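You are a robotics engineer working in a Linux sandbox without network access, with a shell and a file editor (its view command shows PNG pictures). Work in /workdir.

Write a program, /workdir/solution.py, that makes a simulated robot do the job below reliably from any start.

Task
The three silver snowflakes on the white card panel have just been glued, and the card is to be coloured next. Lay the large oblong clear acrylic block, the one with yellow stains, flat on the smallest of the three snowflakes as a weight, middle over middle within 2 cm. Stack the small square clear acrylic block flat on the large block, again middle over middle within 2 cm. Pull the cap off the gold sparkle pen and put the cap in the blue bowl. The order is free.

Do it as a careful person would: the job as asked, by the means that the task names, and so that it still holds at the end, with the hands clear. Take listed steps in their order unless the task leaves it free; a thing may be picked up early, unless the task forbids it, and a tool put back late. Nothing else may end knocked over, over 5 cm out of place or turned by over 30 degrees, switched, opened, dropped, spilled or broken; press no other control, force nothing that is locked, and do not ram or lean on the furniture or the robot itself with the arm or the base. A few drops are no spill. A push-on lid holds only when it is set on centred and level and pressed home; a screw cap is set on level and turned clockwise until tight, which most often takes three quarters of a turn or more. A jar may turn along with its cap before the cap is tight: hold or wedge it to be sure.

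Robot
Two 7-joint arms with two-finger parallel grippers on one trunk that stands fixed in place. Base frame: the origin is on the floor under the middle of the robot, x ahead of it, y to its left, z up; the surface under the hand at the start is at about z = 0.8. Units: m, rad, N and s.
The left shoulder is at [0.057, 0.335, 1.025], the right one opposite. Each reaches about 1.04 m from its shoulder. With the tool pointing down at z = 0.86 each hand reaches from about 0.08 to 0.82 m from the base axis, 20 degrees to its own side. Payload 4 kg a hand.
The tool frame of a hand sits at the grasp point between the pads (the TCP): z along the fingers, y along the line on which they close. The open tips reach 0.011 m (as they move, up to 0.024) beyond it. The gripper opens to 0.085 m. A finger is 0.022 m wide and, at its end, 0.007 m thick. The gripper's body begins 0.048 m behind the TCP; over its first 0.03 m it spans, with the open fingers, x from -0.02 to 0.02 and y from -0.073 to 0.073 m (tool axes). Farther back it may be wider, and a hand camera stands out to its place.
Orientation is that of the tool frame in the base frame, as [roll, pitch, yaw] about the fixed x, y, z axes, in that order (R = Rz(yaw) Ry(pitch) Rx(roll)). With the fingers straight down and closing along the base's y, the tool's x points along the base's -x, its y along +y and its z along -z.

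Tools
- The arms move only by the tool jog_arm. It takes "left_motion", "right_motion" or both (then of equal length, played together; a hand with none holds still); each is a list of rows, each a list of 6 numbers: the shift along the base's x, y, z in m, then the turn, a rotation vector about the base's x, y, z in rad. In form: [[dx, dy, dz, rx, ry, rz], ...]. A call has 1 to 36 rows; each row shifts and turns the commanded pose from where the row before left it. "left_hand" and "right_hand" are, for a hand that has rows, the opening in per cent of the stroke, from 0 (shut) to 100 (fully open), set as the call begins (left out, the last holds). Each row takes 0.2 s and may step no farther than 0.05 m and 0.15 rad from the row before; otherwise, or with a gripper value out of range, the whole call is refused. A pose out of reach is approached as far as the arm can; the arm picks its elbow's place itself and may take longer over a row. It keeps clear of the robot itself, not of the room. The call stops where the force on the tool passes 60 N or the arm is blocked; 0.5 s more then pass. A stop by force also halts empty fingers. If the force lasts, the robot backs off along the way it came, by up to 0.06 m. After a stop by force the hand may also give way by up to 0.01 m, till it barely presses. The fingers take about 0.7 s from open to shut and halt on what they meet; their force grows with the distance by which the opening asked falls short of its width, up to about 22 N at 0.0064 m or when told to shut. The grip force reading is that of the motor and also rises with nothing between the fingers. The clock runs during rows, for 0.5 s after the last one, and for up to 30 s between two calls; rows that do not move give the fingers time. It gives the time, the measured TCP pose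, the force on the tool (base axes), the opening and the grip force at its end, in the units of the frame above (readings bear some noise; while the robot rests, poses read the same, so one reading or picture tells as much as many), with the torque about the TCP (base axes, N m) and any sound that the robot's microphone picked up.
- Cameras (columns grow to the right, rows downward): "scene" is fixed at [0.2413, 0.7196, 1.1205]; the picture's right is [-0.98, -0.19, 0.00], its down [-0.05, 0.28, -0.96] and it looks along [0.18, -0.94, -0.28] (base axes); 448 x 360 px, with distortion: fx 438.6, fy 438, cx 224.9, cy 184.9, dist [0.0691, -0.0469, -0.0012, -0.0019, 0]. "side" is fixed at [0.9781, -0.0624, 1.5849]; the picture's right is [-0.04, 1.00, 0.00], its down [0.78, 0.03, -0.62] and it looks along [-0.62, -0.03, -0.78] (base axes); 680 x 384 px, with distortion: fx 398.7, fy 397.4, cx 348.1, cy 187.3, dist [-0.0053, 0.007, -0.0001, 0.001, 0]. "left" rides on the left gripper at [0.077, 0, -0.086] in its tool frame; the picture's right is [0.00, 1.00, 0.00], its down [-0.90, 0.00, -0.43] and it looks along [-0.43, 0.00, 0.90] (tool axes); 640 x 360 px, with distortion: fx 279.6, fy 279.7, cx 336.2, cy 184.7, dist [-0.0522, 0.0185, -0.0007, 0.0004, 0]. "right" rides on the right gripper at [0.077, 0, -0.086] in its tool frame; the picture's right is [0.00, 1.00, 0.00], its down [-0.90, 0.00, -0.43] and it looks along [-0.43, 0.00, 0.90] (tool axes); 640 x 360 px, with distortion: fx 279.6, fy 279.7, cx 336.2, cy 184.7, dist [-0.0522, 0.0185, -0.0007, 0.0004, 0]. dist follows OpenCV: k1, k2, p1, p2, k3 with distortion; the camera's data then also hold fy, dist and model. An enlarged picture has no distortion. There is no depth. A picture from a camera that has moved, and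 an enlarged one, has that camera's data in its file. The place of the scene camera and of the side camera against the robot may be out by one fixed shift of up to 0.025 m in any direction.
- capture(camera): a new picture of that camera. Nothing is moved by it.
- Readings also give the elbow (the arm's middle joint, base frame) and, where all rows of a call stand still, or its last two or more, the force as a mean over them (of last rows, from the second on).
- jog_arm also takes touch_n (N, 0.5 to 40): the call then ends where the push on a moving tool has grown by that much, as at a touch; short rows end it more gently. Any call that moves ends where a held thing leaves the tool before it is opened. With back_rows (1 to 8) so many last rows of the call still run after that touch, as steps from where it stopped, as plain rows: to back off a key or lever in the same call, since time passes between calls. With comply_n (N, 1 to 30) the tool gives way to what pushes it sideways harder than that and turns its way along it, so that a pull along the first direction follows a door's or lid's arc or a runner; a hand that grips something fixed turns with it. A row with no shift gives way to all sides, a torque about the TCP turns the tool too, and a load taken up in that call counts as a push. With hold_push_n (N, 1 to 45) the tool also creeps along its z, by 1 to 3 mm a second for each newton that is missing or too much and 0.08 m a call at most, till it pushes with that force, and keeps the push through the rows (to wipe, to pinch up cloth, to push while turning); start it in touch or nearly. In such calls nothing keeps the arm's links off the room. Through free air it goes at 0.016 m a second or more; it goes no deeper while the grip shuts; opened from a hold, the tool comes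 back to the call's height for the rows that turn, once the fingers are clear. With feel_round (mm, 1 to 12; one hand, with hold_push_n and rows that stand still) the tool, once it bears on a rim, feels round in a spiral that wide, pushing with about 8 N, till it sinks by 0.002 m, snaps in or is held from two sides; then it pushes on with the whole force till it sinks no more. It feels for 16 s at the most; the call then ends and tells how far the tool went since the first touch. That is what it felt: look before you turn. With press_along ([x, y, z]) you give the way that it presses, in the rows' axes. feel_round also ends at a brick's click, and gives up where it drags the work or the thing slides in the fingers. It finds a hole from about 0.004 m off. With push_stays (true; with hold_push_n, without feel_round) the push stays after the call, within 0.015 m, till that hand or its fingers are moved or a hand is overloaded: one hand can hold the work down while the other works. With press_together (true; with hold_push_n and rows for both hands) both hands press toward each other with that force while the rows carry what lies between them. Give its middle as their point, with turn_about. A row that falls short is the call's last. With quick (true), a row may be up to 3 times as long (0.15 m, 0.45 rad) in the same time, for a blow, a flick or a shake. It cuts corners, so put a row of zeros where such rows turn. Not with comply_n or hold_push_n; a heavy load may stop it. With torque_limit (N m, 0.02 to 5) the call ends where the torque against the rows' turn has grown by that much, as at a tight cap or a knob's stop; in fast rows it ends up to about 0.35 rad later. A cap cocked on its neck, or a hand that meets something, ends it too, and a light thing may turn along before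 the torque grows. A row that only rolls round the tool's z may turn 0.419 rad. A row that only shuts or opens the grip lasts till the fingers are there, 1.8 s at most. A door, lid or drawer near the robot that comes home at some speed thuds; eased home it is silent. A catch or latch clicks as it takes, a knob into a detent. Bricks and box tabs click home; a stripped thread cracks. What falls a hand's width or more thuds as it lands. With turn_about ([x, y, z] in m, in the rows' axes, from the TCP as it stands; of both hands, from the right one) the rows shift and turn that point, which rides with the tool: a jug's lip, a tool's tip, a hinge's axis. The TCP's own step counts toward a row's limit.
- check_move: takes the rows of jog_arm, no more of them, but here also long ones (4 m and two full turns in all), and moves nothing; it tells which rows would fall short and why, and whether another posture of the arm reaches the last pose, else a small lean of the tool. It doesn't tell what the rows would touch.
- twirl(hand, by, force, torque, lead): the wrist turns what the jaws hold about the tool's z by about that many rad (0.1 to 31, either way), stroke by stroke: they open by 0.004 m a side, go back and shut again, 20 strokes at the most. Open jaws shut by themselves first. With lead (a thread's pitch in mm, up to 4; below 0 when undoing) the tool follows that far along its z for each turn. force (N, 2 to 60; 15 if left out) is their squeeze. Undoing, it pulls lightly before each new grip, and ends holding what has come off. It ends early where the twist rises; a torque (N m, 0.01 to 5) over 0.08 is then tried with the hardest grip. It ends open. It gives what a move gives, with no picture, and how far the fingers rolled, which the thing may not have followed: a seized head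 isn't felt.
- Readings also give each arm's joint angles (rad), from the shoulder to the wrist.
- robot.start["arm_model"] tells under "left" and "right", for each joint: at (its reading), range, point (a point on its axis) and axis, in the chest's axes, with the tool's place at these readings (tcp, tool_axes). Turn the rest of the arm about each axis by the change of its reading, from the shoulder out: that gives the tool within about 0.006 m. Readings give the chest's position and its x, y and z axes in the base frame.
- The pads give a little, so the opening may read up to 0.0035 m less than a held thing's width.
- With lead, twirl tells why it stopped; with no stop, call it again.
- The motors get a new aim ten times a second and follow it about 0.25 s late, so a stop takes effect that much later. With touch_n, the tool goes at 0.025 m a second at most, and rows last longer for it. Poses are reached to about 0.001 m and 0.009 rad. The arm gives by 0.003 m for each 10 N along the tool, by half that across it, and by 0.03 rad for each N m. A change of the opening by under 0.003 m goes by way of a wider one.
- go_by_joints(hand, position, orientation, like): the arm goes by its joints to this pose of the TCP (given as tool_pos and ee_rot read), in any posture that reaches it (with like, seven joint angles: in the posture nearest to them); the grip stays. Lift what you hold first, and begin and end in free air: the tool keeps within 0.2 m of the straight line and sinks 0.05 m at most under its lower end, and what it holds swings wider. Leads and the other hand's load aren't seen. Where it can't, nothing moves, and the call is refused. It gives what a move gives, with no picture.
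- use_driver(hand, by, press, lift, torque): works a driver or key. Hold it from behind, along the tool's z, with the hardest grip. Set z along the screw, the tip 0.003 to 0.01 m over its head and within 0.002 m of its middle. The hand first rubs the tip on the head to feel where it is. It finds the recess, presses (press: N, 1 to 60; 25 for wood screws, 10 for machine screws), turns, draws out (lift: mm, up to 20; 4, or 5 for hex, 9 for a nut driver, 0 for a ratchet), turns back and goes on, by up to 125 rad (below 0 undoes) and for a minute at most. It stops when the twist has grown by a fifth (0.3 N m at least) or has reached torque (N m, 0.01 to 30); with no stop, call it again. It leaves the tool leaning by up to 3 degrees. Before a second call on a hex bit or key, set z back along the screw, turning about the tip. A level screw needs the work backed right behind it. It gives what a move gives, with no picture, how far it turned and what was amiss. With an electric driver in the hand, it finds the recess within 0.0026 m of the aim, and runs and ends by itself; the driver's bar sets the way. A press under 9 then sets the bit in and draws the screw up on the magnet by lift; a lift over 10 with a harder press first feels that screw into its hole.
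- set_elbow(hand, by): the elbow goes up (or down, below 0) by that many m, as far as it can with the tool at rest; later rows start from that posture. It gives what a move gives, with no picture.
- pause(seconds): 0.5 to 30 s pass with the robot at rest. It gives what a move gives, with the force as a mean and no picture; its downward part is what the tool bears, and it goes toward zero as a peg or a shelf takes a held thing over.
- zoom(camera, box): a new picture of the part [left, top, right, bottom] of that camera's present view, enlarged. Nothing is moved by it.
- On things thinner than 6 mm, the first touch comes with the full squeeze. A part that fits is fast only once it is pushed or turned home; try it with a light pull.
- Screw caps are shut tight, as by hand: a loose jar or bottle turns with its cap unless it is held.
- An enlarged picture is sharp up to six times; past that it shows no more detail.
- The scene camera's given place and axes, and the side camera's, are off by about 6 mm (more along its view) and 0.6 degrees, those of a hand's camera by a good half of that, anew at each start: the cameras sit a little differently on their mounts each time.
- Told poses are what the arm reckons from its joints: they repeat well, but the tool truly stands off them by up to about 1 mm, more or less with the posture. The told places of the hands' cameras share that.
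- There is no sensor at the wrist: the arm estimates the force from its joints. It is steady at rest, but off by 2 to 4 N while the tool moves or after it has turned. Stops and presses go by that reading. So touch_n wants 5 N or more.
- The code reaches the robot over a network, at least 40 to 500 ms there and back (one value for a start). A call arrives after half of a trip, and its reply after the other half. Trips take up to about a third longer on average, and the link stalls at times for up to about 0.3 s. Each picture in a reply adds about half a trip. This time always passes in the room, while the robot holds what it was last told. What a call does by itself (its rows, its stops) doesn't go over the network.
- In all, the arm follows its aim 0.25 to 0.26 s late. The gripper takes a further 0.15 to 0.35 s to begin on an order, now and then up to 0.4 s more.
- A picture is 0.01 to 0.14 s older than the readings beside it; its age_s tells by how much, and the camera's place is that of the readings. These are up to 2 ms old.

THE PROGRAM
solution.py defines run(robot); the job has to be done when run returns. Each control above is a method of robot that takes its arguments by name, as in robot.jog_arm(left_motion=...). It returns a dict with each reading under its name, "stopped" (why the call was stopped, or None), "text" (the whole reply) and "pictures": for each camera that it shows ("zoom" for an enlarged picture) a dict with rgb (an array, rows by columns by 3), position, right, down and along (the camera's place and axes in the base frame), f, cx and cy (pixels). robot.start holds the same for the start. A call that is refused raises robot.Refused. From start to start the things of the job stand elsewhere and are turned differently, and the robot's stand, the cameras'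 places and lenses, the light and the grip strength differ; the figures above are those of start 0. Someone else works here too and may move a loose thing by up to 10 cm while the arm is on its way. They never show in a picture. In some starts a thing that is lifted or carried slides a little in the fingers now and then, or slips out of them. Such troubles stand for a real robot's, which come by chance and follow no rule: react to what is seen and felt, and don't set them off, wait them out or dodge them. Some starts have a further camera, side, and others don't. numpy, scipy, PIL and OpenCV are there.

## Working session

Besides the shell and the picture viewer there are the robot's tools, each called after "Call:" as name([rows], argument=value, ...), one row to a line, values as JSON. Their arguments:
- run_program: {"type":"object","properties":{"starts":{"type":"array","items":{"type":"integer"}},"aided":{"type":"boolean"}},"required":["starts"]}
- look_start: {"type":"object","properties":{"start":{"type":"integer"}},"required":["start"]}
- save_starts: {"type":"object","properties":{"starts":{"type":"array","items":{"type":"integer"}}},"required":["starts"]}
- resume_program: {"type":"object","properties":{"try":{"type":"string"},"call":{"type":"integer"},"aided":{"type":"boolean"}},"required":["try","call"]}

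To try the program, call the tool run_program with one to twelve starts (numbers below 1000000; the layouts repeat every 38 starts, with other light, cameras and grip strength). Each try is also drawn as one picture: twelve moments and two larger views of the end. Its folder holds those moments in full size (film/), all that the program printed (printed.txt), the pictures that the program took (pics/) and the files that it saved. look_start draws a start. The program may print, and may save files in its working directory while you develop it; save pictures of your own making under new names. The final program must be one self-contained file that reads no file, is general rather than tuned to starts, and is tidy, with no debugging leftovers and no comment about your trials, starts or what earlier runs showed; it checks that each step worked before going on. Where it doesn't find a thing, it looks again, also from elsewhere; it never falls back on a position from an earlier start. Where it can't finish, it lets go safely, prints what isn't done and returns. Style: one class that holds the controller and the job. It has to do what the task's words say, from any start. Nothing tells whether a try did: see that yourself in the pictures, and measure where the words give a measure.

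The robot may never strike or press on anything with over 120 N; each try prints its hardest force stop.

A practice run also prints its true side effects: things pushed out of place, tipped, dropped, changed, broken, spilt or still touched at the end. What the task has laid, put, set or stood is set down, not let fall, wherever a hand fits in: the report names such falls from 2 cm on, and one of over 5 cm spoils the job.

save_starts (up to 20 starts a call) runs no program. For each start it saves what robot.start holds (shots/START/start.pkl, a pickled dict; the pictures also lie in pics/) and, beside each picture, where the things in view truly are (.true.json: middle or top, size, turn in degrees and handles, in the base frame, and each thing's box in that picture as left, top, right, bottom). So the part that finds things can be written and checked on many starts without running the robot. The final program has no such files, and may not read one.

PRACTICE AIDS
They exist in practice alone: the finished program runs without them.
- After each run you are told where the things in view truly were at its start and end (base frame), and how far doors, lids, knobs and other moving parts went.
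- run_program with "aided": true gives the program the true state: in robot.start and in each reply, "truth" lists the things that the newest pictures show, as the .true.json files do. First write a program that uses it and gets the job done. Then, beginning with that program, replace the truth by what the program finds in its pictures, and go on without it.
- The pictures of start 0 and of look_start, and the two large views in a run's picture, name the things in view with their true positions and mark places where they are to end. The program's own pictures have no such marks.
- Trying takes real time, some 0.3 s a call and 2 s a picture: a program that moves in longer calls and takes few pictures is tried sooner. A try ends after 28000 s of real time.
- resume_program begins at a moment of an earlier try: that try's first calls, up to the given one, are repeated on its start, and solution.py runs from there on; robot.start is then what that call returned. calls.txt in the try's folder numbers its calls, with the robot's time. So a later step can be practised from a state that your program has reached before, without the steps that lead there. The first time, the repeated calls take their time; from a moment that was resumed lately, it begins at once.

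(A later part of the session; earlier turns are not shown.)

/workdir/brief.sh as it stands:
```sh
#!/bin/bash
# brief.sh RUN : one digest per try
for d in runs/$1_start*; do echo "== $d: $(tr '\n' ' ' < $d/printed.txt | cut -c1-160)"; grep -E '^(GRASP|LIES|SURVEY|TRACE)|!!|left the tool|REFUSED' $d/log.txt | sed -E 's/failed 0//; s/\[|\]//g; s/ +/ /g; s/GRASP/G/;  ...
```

Call:
run_program(starts=[1,7,12,13,14,15], aided=true)

```text
start 1: the program ran to its end; ended at 267 s after 117 calls; force stops 0; side effects: none; picture: runs/009_start1/film.png
truly, at the start (base frame, m): large acrylic block middle [0.397, 0.134, 0.806], turned -90.0 degrees; small silver snowflake middle [0.669, -0.017, 0.804], turned -67.0 degrees; small acrylic block middle [0.284, 0.199, 0.805], turned 66.0 degrees; gold sparkle pen middle [0.406, -0.116, 0.806], turned -90.0 degrees; blue sorting bowl middle [0.312, -0.191, 0.821], turned -59.0 degrees; glue nozzle middle [0.445, 0.3, 0.812], turned -90.0 degrees; fine-tip glue bottle middle [0.405, 0.3, 0.812], turned -90.0 degrees; gold pen cap middle [0.406, -0.06, 0.806], turned -90.0 degrees; white background card middle [0.57, 0.35, 0.8], turned -94.0 degrees; cream note card middle [0.655, 0.225, 0.8], turned -87.0 degrees; ink blending tool middle [0.675, 0.335, 0.832], turned -90.0 degrees; medium silver snowflake middle [0.627, -0.047, 0.804], turned -88.0 degrees; noel stamp middle [0.735, 0.32, 0.813], turned -100.0 degrees; blue ink pad lid middle [0.755, 0.225, 0.812], turned -95.0 degrees; white card panel middle [0.668, -0.055, 0.804], turned -129.0 degrees; blue ink pad middle [0.755, 0.225, 0.807], turned -95.0 degrees
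truly, at the end (base frame, m): large acrylic block middle [0.67, -0.02, 0.81], turned -107.0 degrees; small silver snowflake middle [0.669, -0.017, 0.804], turned -67.0 degrees; small acrylic block middle [0.668, -0.021, 0.821], turned 65.0 degrees; gold sparkle pen middle [0.406, -0.115, 0.806], turned -90.0 degrees; blue sorting bowl middle [0.312, -0.191, 0.821], turned -59.0 degrees; fine-tip glue bottle middle [0.405, 0.3, 0.812], turned -90.0 degrees; glue nozzle middle [0.445, 0.3, 0.812], turned -90.0 degrees; teal pen cap middle [0.529, -0.47, 0.806], turned 92.0 degrees; teal sparkle pen middle [0.527, -0.414, 0.806], turned 92.0 degrees; art brush middle [0.515, 0.57, 0.805], turned -88.0 degrees; silver sparkle pen middle [0.564, -0.418, 0.806], turned 95.0 degrees; silver pen cap middle [0.569, -0.474, 0.806], turned 95.0 degrees; medium snowflake die middle [0.545, -0.575, 0.8], turned -90.0 degrees; white background card middle [0.57, 0.35, 0.8], turned -94.0 degrees; gold pen cap middle [0.313, -0.191, 0.813], turned -82.0 degrees; wax picker middle [0.635, -0.397, 0.804], turned -3.0 degrees
truly, parts that move: die press crank turns from 0 (shut) to 1440 (open) degrees: 0 at the start, 0 to 0 on the way, 0 at the end
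Done.
calls 117 views 32 surveys 1 t 267.2

start 7: the program ran to its end; ended at 353 s after 141 calls; force stops 0; side effects: none; picture: runs/009_start7/film.png
truly, at the start (base frame, m): large acrylic block middle [0.478, -0.031, 0.806], turned -90.0 degrees; small silver snowflake middle [0.669, -0.017, 0.804], turned -67.0 degrees; small acrylic block middle [0.386, 0.097, 0.805], turned -109.0 degrees; gold sparkle pen middle [0.406, -0.116, 0.806], turned -90.0 degrees; blue sorting bowl middle [0.397, -0.582, 0.821], turned -158.0 degrees; gold pen cap middle [0.406, -0.06, 0.806], turned -90.0 degrees; teal sparkle pen middle [0.527, -0.415, 0.806], turned 92.0 degrees; silver sparkle pen middle [0.564, -0.418, 0.806], turned 95.0 degrees; medium silver snowflake middle [0.627, -0.048, 0.804], turned -88.0 degrees; glue nozzle middle [0.445, 0.3, 0.812], turned -90.0 degrees; fine-tip glue bottle middle [0.406, 0.3, 0.812], turned -90.0 degrees; wax picker middle [0.635, -0.397, 0.804], turned -3.0 degrees; large silver snowflake middle [0.684, -0.084, 0.804], turned -33.0 degrees; white card panel middle [0.668, -0.055, 0.804], turned -129.0 degrees; grid paper pad middle [0.674, -0.061, 0.802], turned -90.0 degrees; teal pen cap middle [0.529, -0.47, 0.806], turned 92.0 degrees
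truly, at the end (base frame, m): large acrylic block middle [0.671, -0.018, 0.81], turned -90.0 degrees; small silver snowflake middle [0.669, -0.017, 0.804], turned -67.0 degrees; small acrylic block middle [0.668, -0.017, 0.821], turned -111.0 degrees; gold sparkle pen middle [0.407, -0.116, 0.806], turned -90.0 degrees; blue sorting bowl middle [0.397, -0.582, 0.821], turned -158.0 degrees; gold pen cap middle [0.396, -0.585, 0.813], turned -139.0 degrees; fine-tip glue bottle middle [0.406, 0.3, 0.812], turned -90.0 degrees; glue nozzle middle [0.445, 0.3, 0.812], turned -90.0 degrees; teal pen cap middle [0.529, -0.47, 0.806], turned 92.0 degrees; teal sparkle pen middle [0.527, -0.415, 0.806], turned 92.0 degrees; art brush middle [0.515, 0.57, 0.805], turned -88.0 degrees; silver sparkle pen middle [0.564, -0.418, 0.806], turned 95.0 degrees; silver pen cap middle [0.569, -0.474, 0.806], turned 95.0 degrees; medium snowflake die middle [0.545, -0.575, 0.8], turned -90.0 degrees; white background card middle [0.57, 0.35, 0.8], turned -94.0 degrees; wax picker middle [0.635, -0.397, 0.804], turned -3.0 degrees
truly, parts that move: die press crank turns from 0 (shut) to 1440 (open) degrees: 0 at the start, 0 to 0 on the way, 0 at the end
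Done.
calls 141 views 39 surveys 1 t 352.6

start 12: the program ran to its end; ended at 301 s after 130 calls; force stops 0; side effects: none; picture: runs/009_start12/film.png
truly, at the start (base frame, m): large acrylic block middle [0.337, -0.003, 0.806], turned -90.0 degrees; small silver snowflake middle [0.669, -0.017, 0.804], turned -67.0 degrees; small acrylic block middle [0.459, -0.134, 0.805], turned -97.0 degrees; gold sparkle pen middle [0.406, -0.116, 0.806], turned -90.0 degrees; blue sorting bowl middle [0.379, -0.445, 0.821], turned 37.0 degrees; gold pen cap middle [0.406, -0.06, 0.806], turned -90.0 degrees; teal sparkle pen middle [0.527, -0.415, 0.806], turned 92.0 degrees; silver sparkle pen middle [0.564, -0.418, 0.806], turned 95.0 degrees; glue nozzle middle [0.445, 0.3, 0.812], turned -90.0 degrees; fine-tip glue bottle middle [0.406, 0.3, 0.812], turned -90.0 degrees; teal pen cap middle [0.529, -0.47, 0.806], turned 92.0 degrees; medium silver snowflake middle [0.627, -0.048, 0.804], turned -88.0 degrees; silver pen cap middle [0.569, -0.474, 0.806], turned 95.0 degrees; wax picker middle [0.635, -0.397, 0.804], turned -3.0 degrees; cream note card middle [0.655, 0.225, 0.8], turned -87.0 degrees; white card panel middle [0.668, -0.055, 0.804], turned -129.0 degrees
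truly, at the end (base frame, m): large acrylic block middle [0.671, -0.016, 0.81], turned -90.0 degrees; small silver snowflake middle [0.669, -0.017, 0.804], turned -67.0 degrees; small acrylic block middle [0.671, -0.019, 0.821], turned -82.0 degrees; gold sparkle pen middle [0.406, -0.116, 0.806], turned -91.0 degrees; blue sorting bowl middle [0.379, -0.445, 0.821], turned 37.0 degrees; gold pen cap middle [0.378, -0.447, 0.813], turned -38.0 degrees; fine-tip glue bottle middle [0.406, 0.3, 0.812], turned -90.0 degrees; glue nozzle middle [0.445, 0.3, 0.812], turned -90.0 degrees; teal pen cap middle [0.529, -0.47, 0.806], turned 92.0 degrees; teal sparkle pen middle [0.527, -0.415, 0.806], turned 92.0 degrees; art brush middle [0.515, 0.57, 0.805], turned -88.0 degrees; silver sparkle pen middle [0.564, -0.418, 0.806], turned 95.0 degrees; silver pen cap middle [0.569, -0.474, 0.806], turned 95.0 degrees; medium snowflake die middle [0.545, -0.575, 0.8], turned -90.0 degrees; white background card middle [0.57, 0.35, 0.8], turned -94.0 degrees; wax picker middle [0.635, -0.397, 0.804], turned -3.0 degrees
Done.
calls 130 views 34 surveys 1 t 300.6

start 13: the program ran to its end; ended at 286 s after 137 calls; force stops 0; side effects: none; picture: runs/009_start13/film.png
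truly, at the start (base frame, m): large acrylic block middle [0.408, 0.116, 0.806], turned -90.0 degrees; small silver snowflake middle [0.719, 0.033, 0.804], turned -67.0 degrees; small acrylic block middle [0.378, 0.301, 0.805], turned 98.0 degrees; gold sparkle pen middle [0.456, -0.066, 0.806], turned -90.0 degrees; blue sorting bowl middle [0.462, -0.223, 0.821], turned -6.0 degrees; fine-tip glue bottle middle [0.455, 0.35, 0.812], turned -90.0 degrees; glue nozzle middle [0.495, 0.35, 0.812], turned -90.0 degrees; gold pen cap middle [0.456, -0.01, 0.806], turned -90.0 degrees; white background card middle [0.62, 0.4, 0.8], turned -94.0 degrees; medium silver snowflake middle [0.677, 0.003, 0.804], turned -88.0 degrees; cream note card middle [0.705, 0.275, 0.8], turned -87.0 degrees; ink blending tool middle [0.725, 0.385, 0.832], turned -90.0 degrees; teal sparkle pen middle [0.577, -0.364, 0.806], turned 92.0 degrees; white card panel middle [0.718, -0.005, 0.804], turned -129.0 degrees; grid paper pad middle [0.724, -0.011, 0.802], turned -90.0 degrees; large silver snowflake middle [0.734, -0.034, 0.804], turned -33.0 degrees
truly, at the end (base frame, m): large acrylic block middle [0.721, 0.031, 0.81], turned -128.0 degrees; small silver snowflake middle [0.719, 0.033, 0.804], turned -67.0 degrees; small acrylic block middle [0.721, 0.031, 0.821], turned 51.0 degrees; gold sparkle pen middle [0.457, -0.065, 0.806], turned -90.0 degrees; blue sorting bowl middle [0.462, -0.223, 0.821], turned -6.0 degrees; fine-tip glue bottle middle [0.455, 0.35, 0.812], turned -90.0 degrees; glue nozzle middle [0.495, 0.35, 0.812], turned -90.0 degrees; teal pen cap middle [0.579, -0.42, 0.806], turned 92.0 degrees; teal sparkle pen middle [0.577, -0.364, 0.806], turned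 92.0 degrees; medium snowflake die middle [0.595, -0.525, 0.8], turned -90.0 degrees; gold pen cap middle [0.463, -0.221, 0.813], turned -50.0 degrees; silver pen cap middle [0.619, -0.424, 0.806], turned 95.0 degrees; art brush middle [0.565, 0.62, 0.805], turned -88.0 degrees; white background card middle [0.62, 0.4, 0.8], turned -94.0 degrees; silver sparkle pen middle [0.614, -0.368, 0.806], turned 95.0 degrees; gold glitter card middle [0.595, -0.63, 0.8], turned -86.0 degrees
truly, parts that move: die press crank turns from 0 (shut) to 1440 (open) degrees: 0 at the start, 0 to 0 on the way, 0 at the end
Done.
calls 137 views 36 surveys 1 t 286.1

start 14: the program ran to its end; ended at 310 s after 130 calls; force stops 0; side effects: none; picture: runs/009_start14/film.png
truly, at the start (base frame, m): large acrylic block middle [0.341, -0.144, 0.806], turned -90.0 degrees; small silver snowflake middle [0.669, 0.033, 0.804], turned -67.0 degrees; small acrylic block middle [0.373, 0.085, 0.805], turned -61.0 degrees; gold sparkle pen middle [0.406, -0.066, 0.806], turned -90.0 degrees; blue sorting bowl middle [0.388, -0.508, 0.821], turned 120.0 degrees; teal sparkle pen middle [0.527, -0.365, 0.806], turned 92.0 degrees; silver sparkle pen middle [0.564, -0.368, 0.806], turned 95.0 degrees; gold pen cap middle [0.406, -0.01, 0.806], turned -90.0 degrees; wax picker middle [0.635, -0.347, 0.804], turned -3.0 degrees; teal pen cap middle [0.529, -0.42, 0.806], turned 92.0 degrees; silver pen cap middle [0.569, -0.424, 0.806], turned 95.0 degrees; medium silver snowflake middle [0.627, 0.002, 0.804], turned -88.0 degrees; glue nozzle middle [0.445, 0.35, 0.812], turned -90.0 degrees; fine-tip glue bottle middle [0.406, 0.35, 0.812], turned -90.0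 degrees; large silver snowflake middle [0.684, -0.034, 0.804], turned -33.0 degrees; white card panel middle [0.668, -0.005, 0.804], turned -129.0 degrees
truly, at the end (base frame, m): large acrylic block middle [0.67, 0.032, 0.81], turned -91.0 degrees; small silver snowflake middle [0.669, 0.033, 0.804], turned -67.0 degrees; small acrylic block middle [0.669, 0.03, 0.821], turned -91.0 degrees; gold sparkle pen middle [0.407, -0.065, 0.806], turned -90.0 degrees; blue sorting bowl middle [0.388, -0.508, 0.821], turned 120.0 degrees; gold pen cap middle [0.388, -0.511, 0.813], turned -170.0 degrees; fine-tip glue bottle middle [0.406, 0.35, 0.812], turned -90.0 degrees; glue nozzle middle [0.445, 0.35, 0.812], turned -90.0 degrees; teal pen cap middle [0.529, -0.42, 0.806], turned 92.0 degrees; teal sparkle pen middle [0.527, -0.365, 0.806], turned 92.0 degrees; medium snowflake die middle [0.545, -0.525, 0.8], turned -90.0 degrees; silver pen cap middle [0.569, -0.424, 0.806], turned 95.0 degrees; white background card middle [0.57, 0.4, 0.8], turned -94.0 degrees; silver sparkle pen middle [0.564, -0.368, 0.806], turned 95.0 degrees; art brush middle [0.515, 0.62, 0.805], turned -88.0 degrees; gold glitter card middle [0.545, -0.63, 0.8], turned -86.0 degrees
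truly, parts that move: die press crank turns from 0 (shut) to 1440 (open) degrees: 0 at the start, 0 to 0 on the way, 0 at the end
Done.
calls 130 views 35 surveys 1 t 309.5

start 15: the program ran to its end; ended at 284 s after 119 calls; force stops 0; side effects: none; picture: runs/009_start15/film.png
truly, at the start (base frame, m): large acrylic block middle [0.366, 0.132, 0.806], turned -90.0 degrees; small silver snowflake middle [0.669, 0.033, 0.804], turned -67.0 degrees; small acrylic block middle [0.447, 0.126, 0.805], turned -169.0 degrees; gold sparkle pen middle [0.406, -0.066, 0.806], turned -90.0 degrees; blue sorting bowl middle [0.308, -0.263, 0.821], turned -41.0 degrees; glue nozzle middle [0.445, 0.35, 0.812], turned -90.0 degrees; fine-tip glue bottle middle [0.406, 0.35, 0.812], turned -90.0 degrees; cream note card middle [0.655, 0.275, 0.8], turned -87.0 degrees; white background card middle [0.57, 0.4, 0.8], turned -94.0 degrees; medium silver snowflake middle [0.627, 0.002, 0.804], turned -88.0 degrees; gold pen cap middle [0.406, -0.01, 0.806], turned -90.0 degrees; large silver snowflake middle [0.684, -0.034, 0.804], turned -33.0 degrees; white card panel middle [0.668, -0.005, 0.804], turned -129.0 degrees; grid paper pad middle [0.674, -0.011, 0.802], turned -90.0 degrees; ink blending tool middle [0.675, 0.385, 0.832], turned -90.0 degrees; teal sparkle pen middle [0.527, -0.365, 0.806], turned 92.0 degrees
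truly, at the end (base frame, m): large acrylic block middle [0.669, 0.029, 0.81], turned -105.0 degrees; small silver snowflake middle [0.669, 0.033, 0.804], turned -67.0 degrees; small acrylic block middle [0.669, 0.028, 0.821], turned -169.0 degrees; gold sparkle pen middle [0.407, -0.066, 0.806], turned -90.0 degrees; blue sorting bowl middle [0.308, -0.263, 0.821], turned -41.0 degrees; fine-tip glue bottle middle [0.406, 0.35, 0.812], turned -90.0 degrees; glue nozzle middle [0.445, 0.35, 0.812], turned -90.0 degrees; teal pen cap middle [0.529, -0.42, 0.806], turned 92.0 degrees; teal sparkle pen middle [0.527, -0.365, 0.806], turned 92.0 degrees; medium snowflake die middle [0.545, -0.525, 0.8], turned -90.0 degrees; silver pen cap middle [0.569, -0.424, 0.806], turned 95.0 degrees; gold pen cap middle [0.308, -0.263, 0.813], turned -66.0 degrees; white background card middle [0.57, 0.4, 0.8], turned -94.0 degrees; silver sparkle pen middle [0.564, -0.368, 0.806], turned 95.0 degrees; art brush middle [0.515, 0.62, 0.805], turned -88.0 degrees; gold glitter card middle [0.545, -0.63, 0.8], turned -86.0 degrees
truly, parts that move: die press crank turns from 0 (shut) to 1440 (open) degrees: 0 at the start, 0 to 0 on the way, 0 at the end
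Done.
calls 119 views 32 surveys 1 t 284.4
```

```bash
cd /workdir && ./brief.sh 009; ls runs/009_start7 | head -20; cat runs/009_start7/calls.txt | head -5
```

```text
== runs/009_start1: Done. calls 117 views 32 surveys 1 t 267.2 
SURVEY|L large flake False|G large right 88. 74. |L large flake True|L small large False|G small right 334. 334. |T0.83|L small large True|L cap bowl False|G cap left 270. 255. |L cap bowl True|L large flake True|T0.87|L small large True|
== runs/009_start12: Done. calls 130 views 34 surveys 1 t 300.6 
SURVEY|L large flake False|G large left 270. 270. |L large flake True|L small large False|G small left 354. 354. |G small left 351. 366. |T0.82|L small large True|L cap bowl False|G cap right 89. 74. |L cap bowl True|L large flake True|T0.85|L small large True|
== runs/009_start13: Done. calls 137 views 36 surveys 1 t 286.1 
SURVEY|L large flake False|G large right 90. 60. |SLIP@26|L large flake False|G large right 75. 60. |G large right 82. 52. |L large flake True|L small large False|G small right 98. 53. |T0.83|L small large True|L cap bowl False|G cap left 270. 270. |L cap bowl True|L large flake True|T0.70|L small large True|
== runs/009_start14: Done. calls 130 views 35 surveys 1 t 309.5 
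SURVEY|L large flake False|G large left 270. 270. |G large left 270. 270. failed 1|G large left 268. 268. failed 1|L large flake True|L small large False|G small right 119. 89. |T0.79|L small large True|L cap bowl False|G cap right 90. 75. |L cap bowl True|L large flake True|T0.76|L small large True|
== runs/009_start15: Done. calls 119 views 32 surveys 1 t 284.4 
SURVEY|L large flake False|G large right 90. 75. |L large flake True|L small large False|G small right 10. 10. |T0.88|L small large True|L cap bowl False|G cap left 270. 270. |L cap bowl True|L large flake True|T0.87|L small large True|
== runs/009_start7: Done. calls 141 views 39 surveys 1 t 352.6 
SURVEY|L large flake False|G large right 90. 90. |L large flake True|L small large False|G small right 340. 340. |SLIP@47|L small large False|G small right 71. 71. |G small right 339. 339. |T0.84|L small large True|L cap bowl False|G cap right 90. 60. |L cap bowl True|L large flake True|T0.87|L small large True|
calls.txt
film
film.png
log.txt
pics
printed.txt
solution.py
view_000.pkl
view_001.pkl
view_002.pkl
view_003.pkl
view_004.pkl
view_005.pkl
view_006.pkl
view_007.pkl
view_008.pkl
view_009.pkl
view_010.pkl
view_011.pkl
view_012.pkl
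1 5.7 s go_by_joints
2 15.0 s go_by_joints
3 15.2 s capture
4 17.9 s go_by_joints
5 18.2 s capture
```

View /workdir/runs/009_start7/film.png

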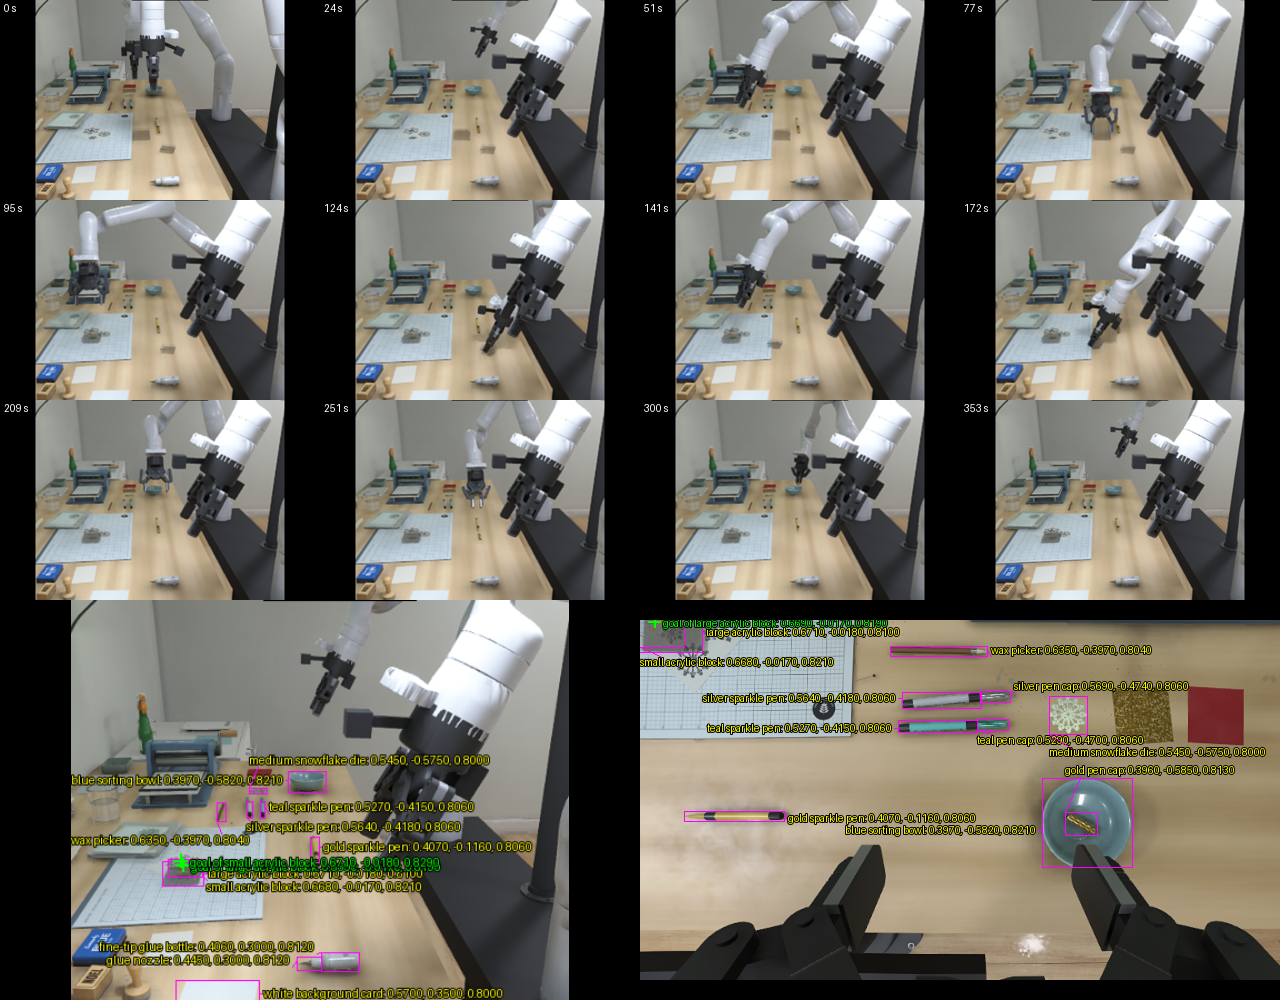

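```bash
cd /workdir && sed -n '/GRASP large/,/LIES large flake True/p' runs/009_start14/log.txt | cut -c1-150 | sed 's/ q \[.*\]//' | head -40; echo; sed -n '/GRASP large/,/LIES large flake True/p' runs/009_start13/log.txt | cut -c1-190 | sed 's/ q \[[^]]*\]//' | head -36
```

```text
GRASP large left [270. 270.] failed 0
  16 t60.5 go_ left [0.3419, -0.1009, 0.9504] F [1.2, -1.3, 1.9] w 0.0852 0.1  
FIND large v6 r0.13 score 0.79 [ 0.3413 -0.1441] 90 err [ 0.3 -0.1] 0.5s
  19 t63.2 jog left [0.3407, -0.1408, 0.8873] F [0.8, -1.1, 1.4] w 0.0804 0.1  
      truth large acrylic block [0.341, -0.144, 0.806] -90.0 -> [0.298, -0.171, 0.806] -93.0 0
  20 t65.8 jog left [0.3422, -0.1408, 0.8533] F [0.2, -0.6, 0.1] w 0.0804 0.1  
FIND large v7 r0.03 score 0.09 [ 0.3537 -0.1704] 120 err [55.7  0.6] 0.3s
  22 t67.7 jog left [0.3423, -0.1409, 0.8536] F [0.0, -0.8, -0.1] w 0.0804 0.1  
  23 t69.1 jog left [0.3415, -0.1409, 0.8901] F [-0.2, 0.3, -0.4] w 0.0808 0.1  
  24 t70.5 jog left [0.3421, -0.1411, 0.9499] F [0.0, -1.3, 0.0] w 0.0852 0.0  
  clutter large 90 0.007
  clutter large 270 0.007
GRASP large left [270. 270.] failed 1
  25 t71.7 go_ left [0.3418, -0.104, 0.9501] F [0.0, -0.7, 0.6] w 0.0852 0.0  
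FIND large v8 r0.13 score 0.68 [ 0.3    -0.1696] 88 err [2.  1.4] 0.4s
  clutter large 88 0.041
  clutter large 268 0.042
GRASP large left [268. 268.] failed 1
  27 t74.0 go_ left [0.3006, -0.1297, 0.9496] F [-0.9, 0.6, 1.0] w 0.0852 0.1  
FIND large v9 r0.13 score 0.74 [ 0.2986 -0.171 ] 87 err [ 0.6 -0. ] 0.5s
  30 t76.7 jog left [0.2992, -0.1668, 0.8885] F [0.8, -0.6, 0.0] w 0.0804 0.1  
  31 t79.1 jog left [0.2991, -0.1677, 0.8531] F [-0.7, 0.7, 0.3] w 0.0804 0.1  
FIND large v10 r0.03 score 0.71 [ 0.2973 -0.1719] 87 err [-0.7 -0.9] 0.3s
  33 t81.8 jog left [0.2993, -0.168, 0.8227] F [0.0, 0.2, -1.5] w 0.0804 0.1  
  34 t83.9 jog left [0.2993, -0.1681, 0.8228] F [-0.3, 0.8, -1.1] w 0.064 23.1  
      truth large acrylic block [0.299, -0.171, 0.806] -93.0 -> [0.299, -0.171, 0.854] -93.0 1
  35 t85.3 jog left [0.2986, -0.1682, 0.8706] F [0.2, 1.4, -1.2] w 0.064 22.9  
      truth large acrylic block [0.299, -0.171, 0.854] -93.0 -> [0.671, 0.122, 0.853] -91.0 0
  36 t90.7 jog left [0.6709, 0.1245, 0.8697] F [-0.3, 0.2, -1.6] w 0.064 22.8  
FIND flake v11 r0.13 score 0.89 [0.6692 0.0316] 0 err [ 0.2 -1.4] 1.3s
      truth large acrylic block [0.671, 0.122, 0.854] -91.0 -> [0.67, 0.033, 0.852] -91.0 1
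  38 t93.7 jog left [0.6696, 0.0355, 0.8692] F [-0.6, -0.5, -2.2] w 0.064 22.0  
      truth large acrylic block [0.67, 0.033, 0.852] -91.0 -> [0.67, 0.032, 0.823] -91.0 0
  39 t95.9 jog left [0.6698, 0.0349, 0.8403] F [0.1, 0.8, 1.1] w 0.064 22.9  
      truth large acrylic block [0.67, 0.032, 0.823] -91.0 -> [0.67, 0.032, 0.81] -91.0 0
  40 t100.5 jog left [0.6699, 0.035, 0.8276] F [-0.2, -0.5, -0.4] w 0.064 22.8 stopped in row 20 (left hand): t
  41 t102.5 jog left [0.6699, 0.035, 0.8275] F [-0.7, -1.1, -1.2] w 0.0804 0.1  
  42 t104.3 jog left [0.6695, 0.0351, 0.8898] F [1.0, -0.4, -2.1] w 0.0804 0.1  
  43 t106.0 jog left [0.6696, 0.0356, 0.9494] F [0.7, -0.7, -2.4] w 0.0852 0.1  
  44 t109.3 go_ left [0.6408, 0.0601, 0.9507] F [-0.4, -1.0, -0.2] w 0.0852 0.2  

GRASP large right [90. 60.] failed 0
  16 t61.0 go_ left [0.3795, 0.4503, 1.0599] F [-0.8, -0.8, 0.5] w 0.085 0.1  
  17 t65.1 go_ right [0.4076, 0.0795, 0.9502] F [-1.1, 0.0, -1.4] w 0.085 0.1  
FIND large v6 r0.13 score 0.83 [0.4077 0.1194] 90 err [-0.3  3.4] 0.5s
  20 t67.6 jog right [0.4081, 0.1153, 0.8877] F [-1.4, -0.5, -1.6] w 0.0803 0.1  
  21 t70.0 jog right [0.4075, 0.116, 0.8529] F [0.0, -0.6, 0.9] w 0.0803 0.1  
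FIND large v7 r0.03 score 0.85 [0.4087 0.1159] 90 err [ 0.7 -0.1] 0.4s
  23 t72.7 jog right [0.4082, 0.116, 0.8234] F [1.7, 1.4, -0.6] w 0.0803 0.1  
  24 t74.5 jog right [0.4082, 0.116, 0.8234] F [1.7, 0.9, -0.2] w 0.064 24.7  
      truth large acrylic block [0.408, 0.116, 0.806] -90.0 -> [0.408, 0.116, 0.852] -90.0 0
  25 t76.0 jog right [0.4078, 0.116, 0.8698] F [1.7, 0.9, -1.0] w 0.064 24.9  
      truth large acrylic block [0.408, 0.116, 0.852] -90.0 -> [0.487, 0.073, 0.806] -98.0 0
  26 t78.5 jog right [0.5433, 0.0335, 0.8703] F [0.8, -0.5, 0.8] w 0.0523 0.0 stopped in row 10 (right hand): the held thing left the tool; the command
  27 t79.3 jog right [0.5419, 0.0357, 0.8706] F [1.3, 0.1, -0.7] w 0.0523 0.1  
  28 t81.3 jog right [0.5419, 0.0357, 0.8706] F [1.2, 0.8, -0.3] w 0.0803 0.1  
  29 t82.3 jog right [0.542, 0.0352, 0.8907] F [0.8, 1.4, -0.1] w 0.0803 0.1  
  30 t83.7 jog right [0.5413, 0.0361, 0.9486] F [0.7, 0.6, -0.8] w 0.085 0.1  
  31 t87.9 go_ right [0.6851, 0.0134, 0.9495] F [0.4, 0.8, 0.2] w 0.085 0.1  
FIND flake v8 r0.13 score 0.96 [0.7221 0.0333] 0 err [3.1 0.3] 1.2s
LIES large flake False
  clutter large 75 0.224
  clutter large 255 0.224
GRASP large right [75. 60.] failed 0
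  33 t94.0 go_ right [0.5323, 0.0006, 0.9502] F [1.2, 0.9, -0.4] w 0.085 0.1  
FIND large v9 r0.13 score 0.79 [0.4882 0.076 ] 82 err [1.2 3. ] 0.5s
  clutter large 82 0.0
  clutter large 262 0.0
GRASP large right [82. 52.] failed 0
  35 t96.2 go_ right [0.4826, 0.0367, 0.9498] F [1.2, 0.5, -0.7] w 0.085 0.1  
FIND large v10 r0.13 score 0.84 [0.4877 0.0766] 82 err [0.7 3.6] 0.4s
  38 t98.7 jog right [0.4872, 0.0727, 0.8881] F [0.6, 1.0, -0.5] w 0.0803 0.0  
  39 t101.1 jog right [0.4875, 0.0724, 0.8528] F [0.7, -0.5, 0.1] w 0.0803 0.0  
FIND large v11 r0.03 score 0.84 [0.4885 0.0745] 81 err [1.5 1.5] 0.3s
  41 t103.7 jog right [0.4874, 0.0727, 0.8234] F [-0.3, 0.4, 1.0] w 0.0803 0.1  
  42 t105.5 jog right [0.4873, 0.0727, 0.8236] F [-0.1, 0.6, 1.4] w 0.064 24.8  
      truth large acrylic block [0.488, 0.073, 0.806] -98.0 -> [0.488, 0.074, 0.853] -98.0 0
```

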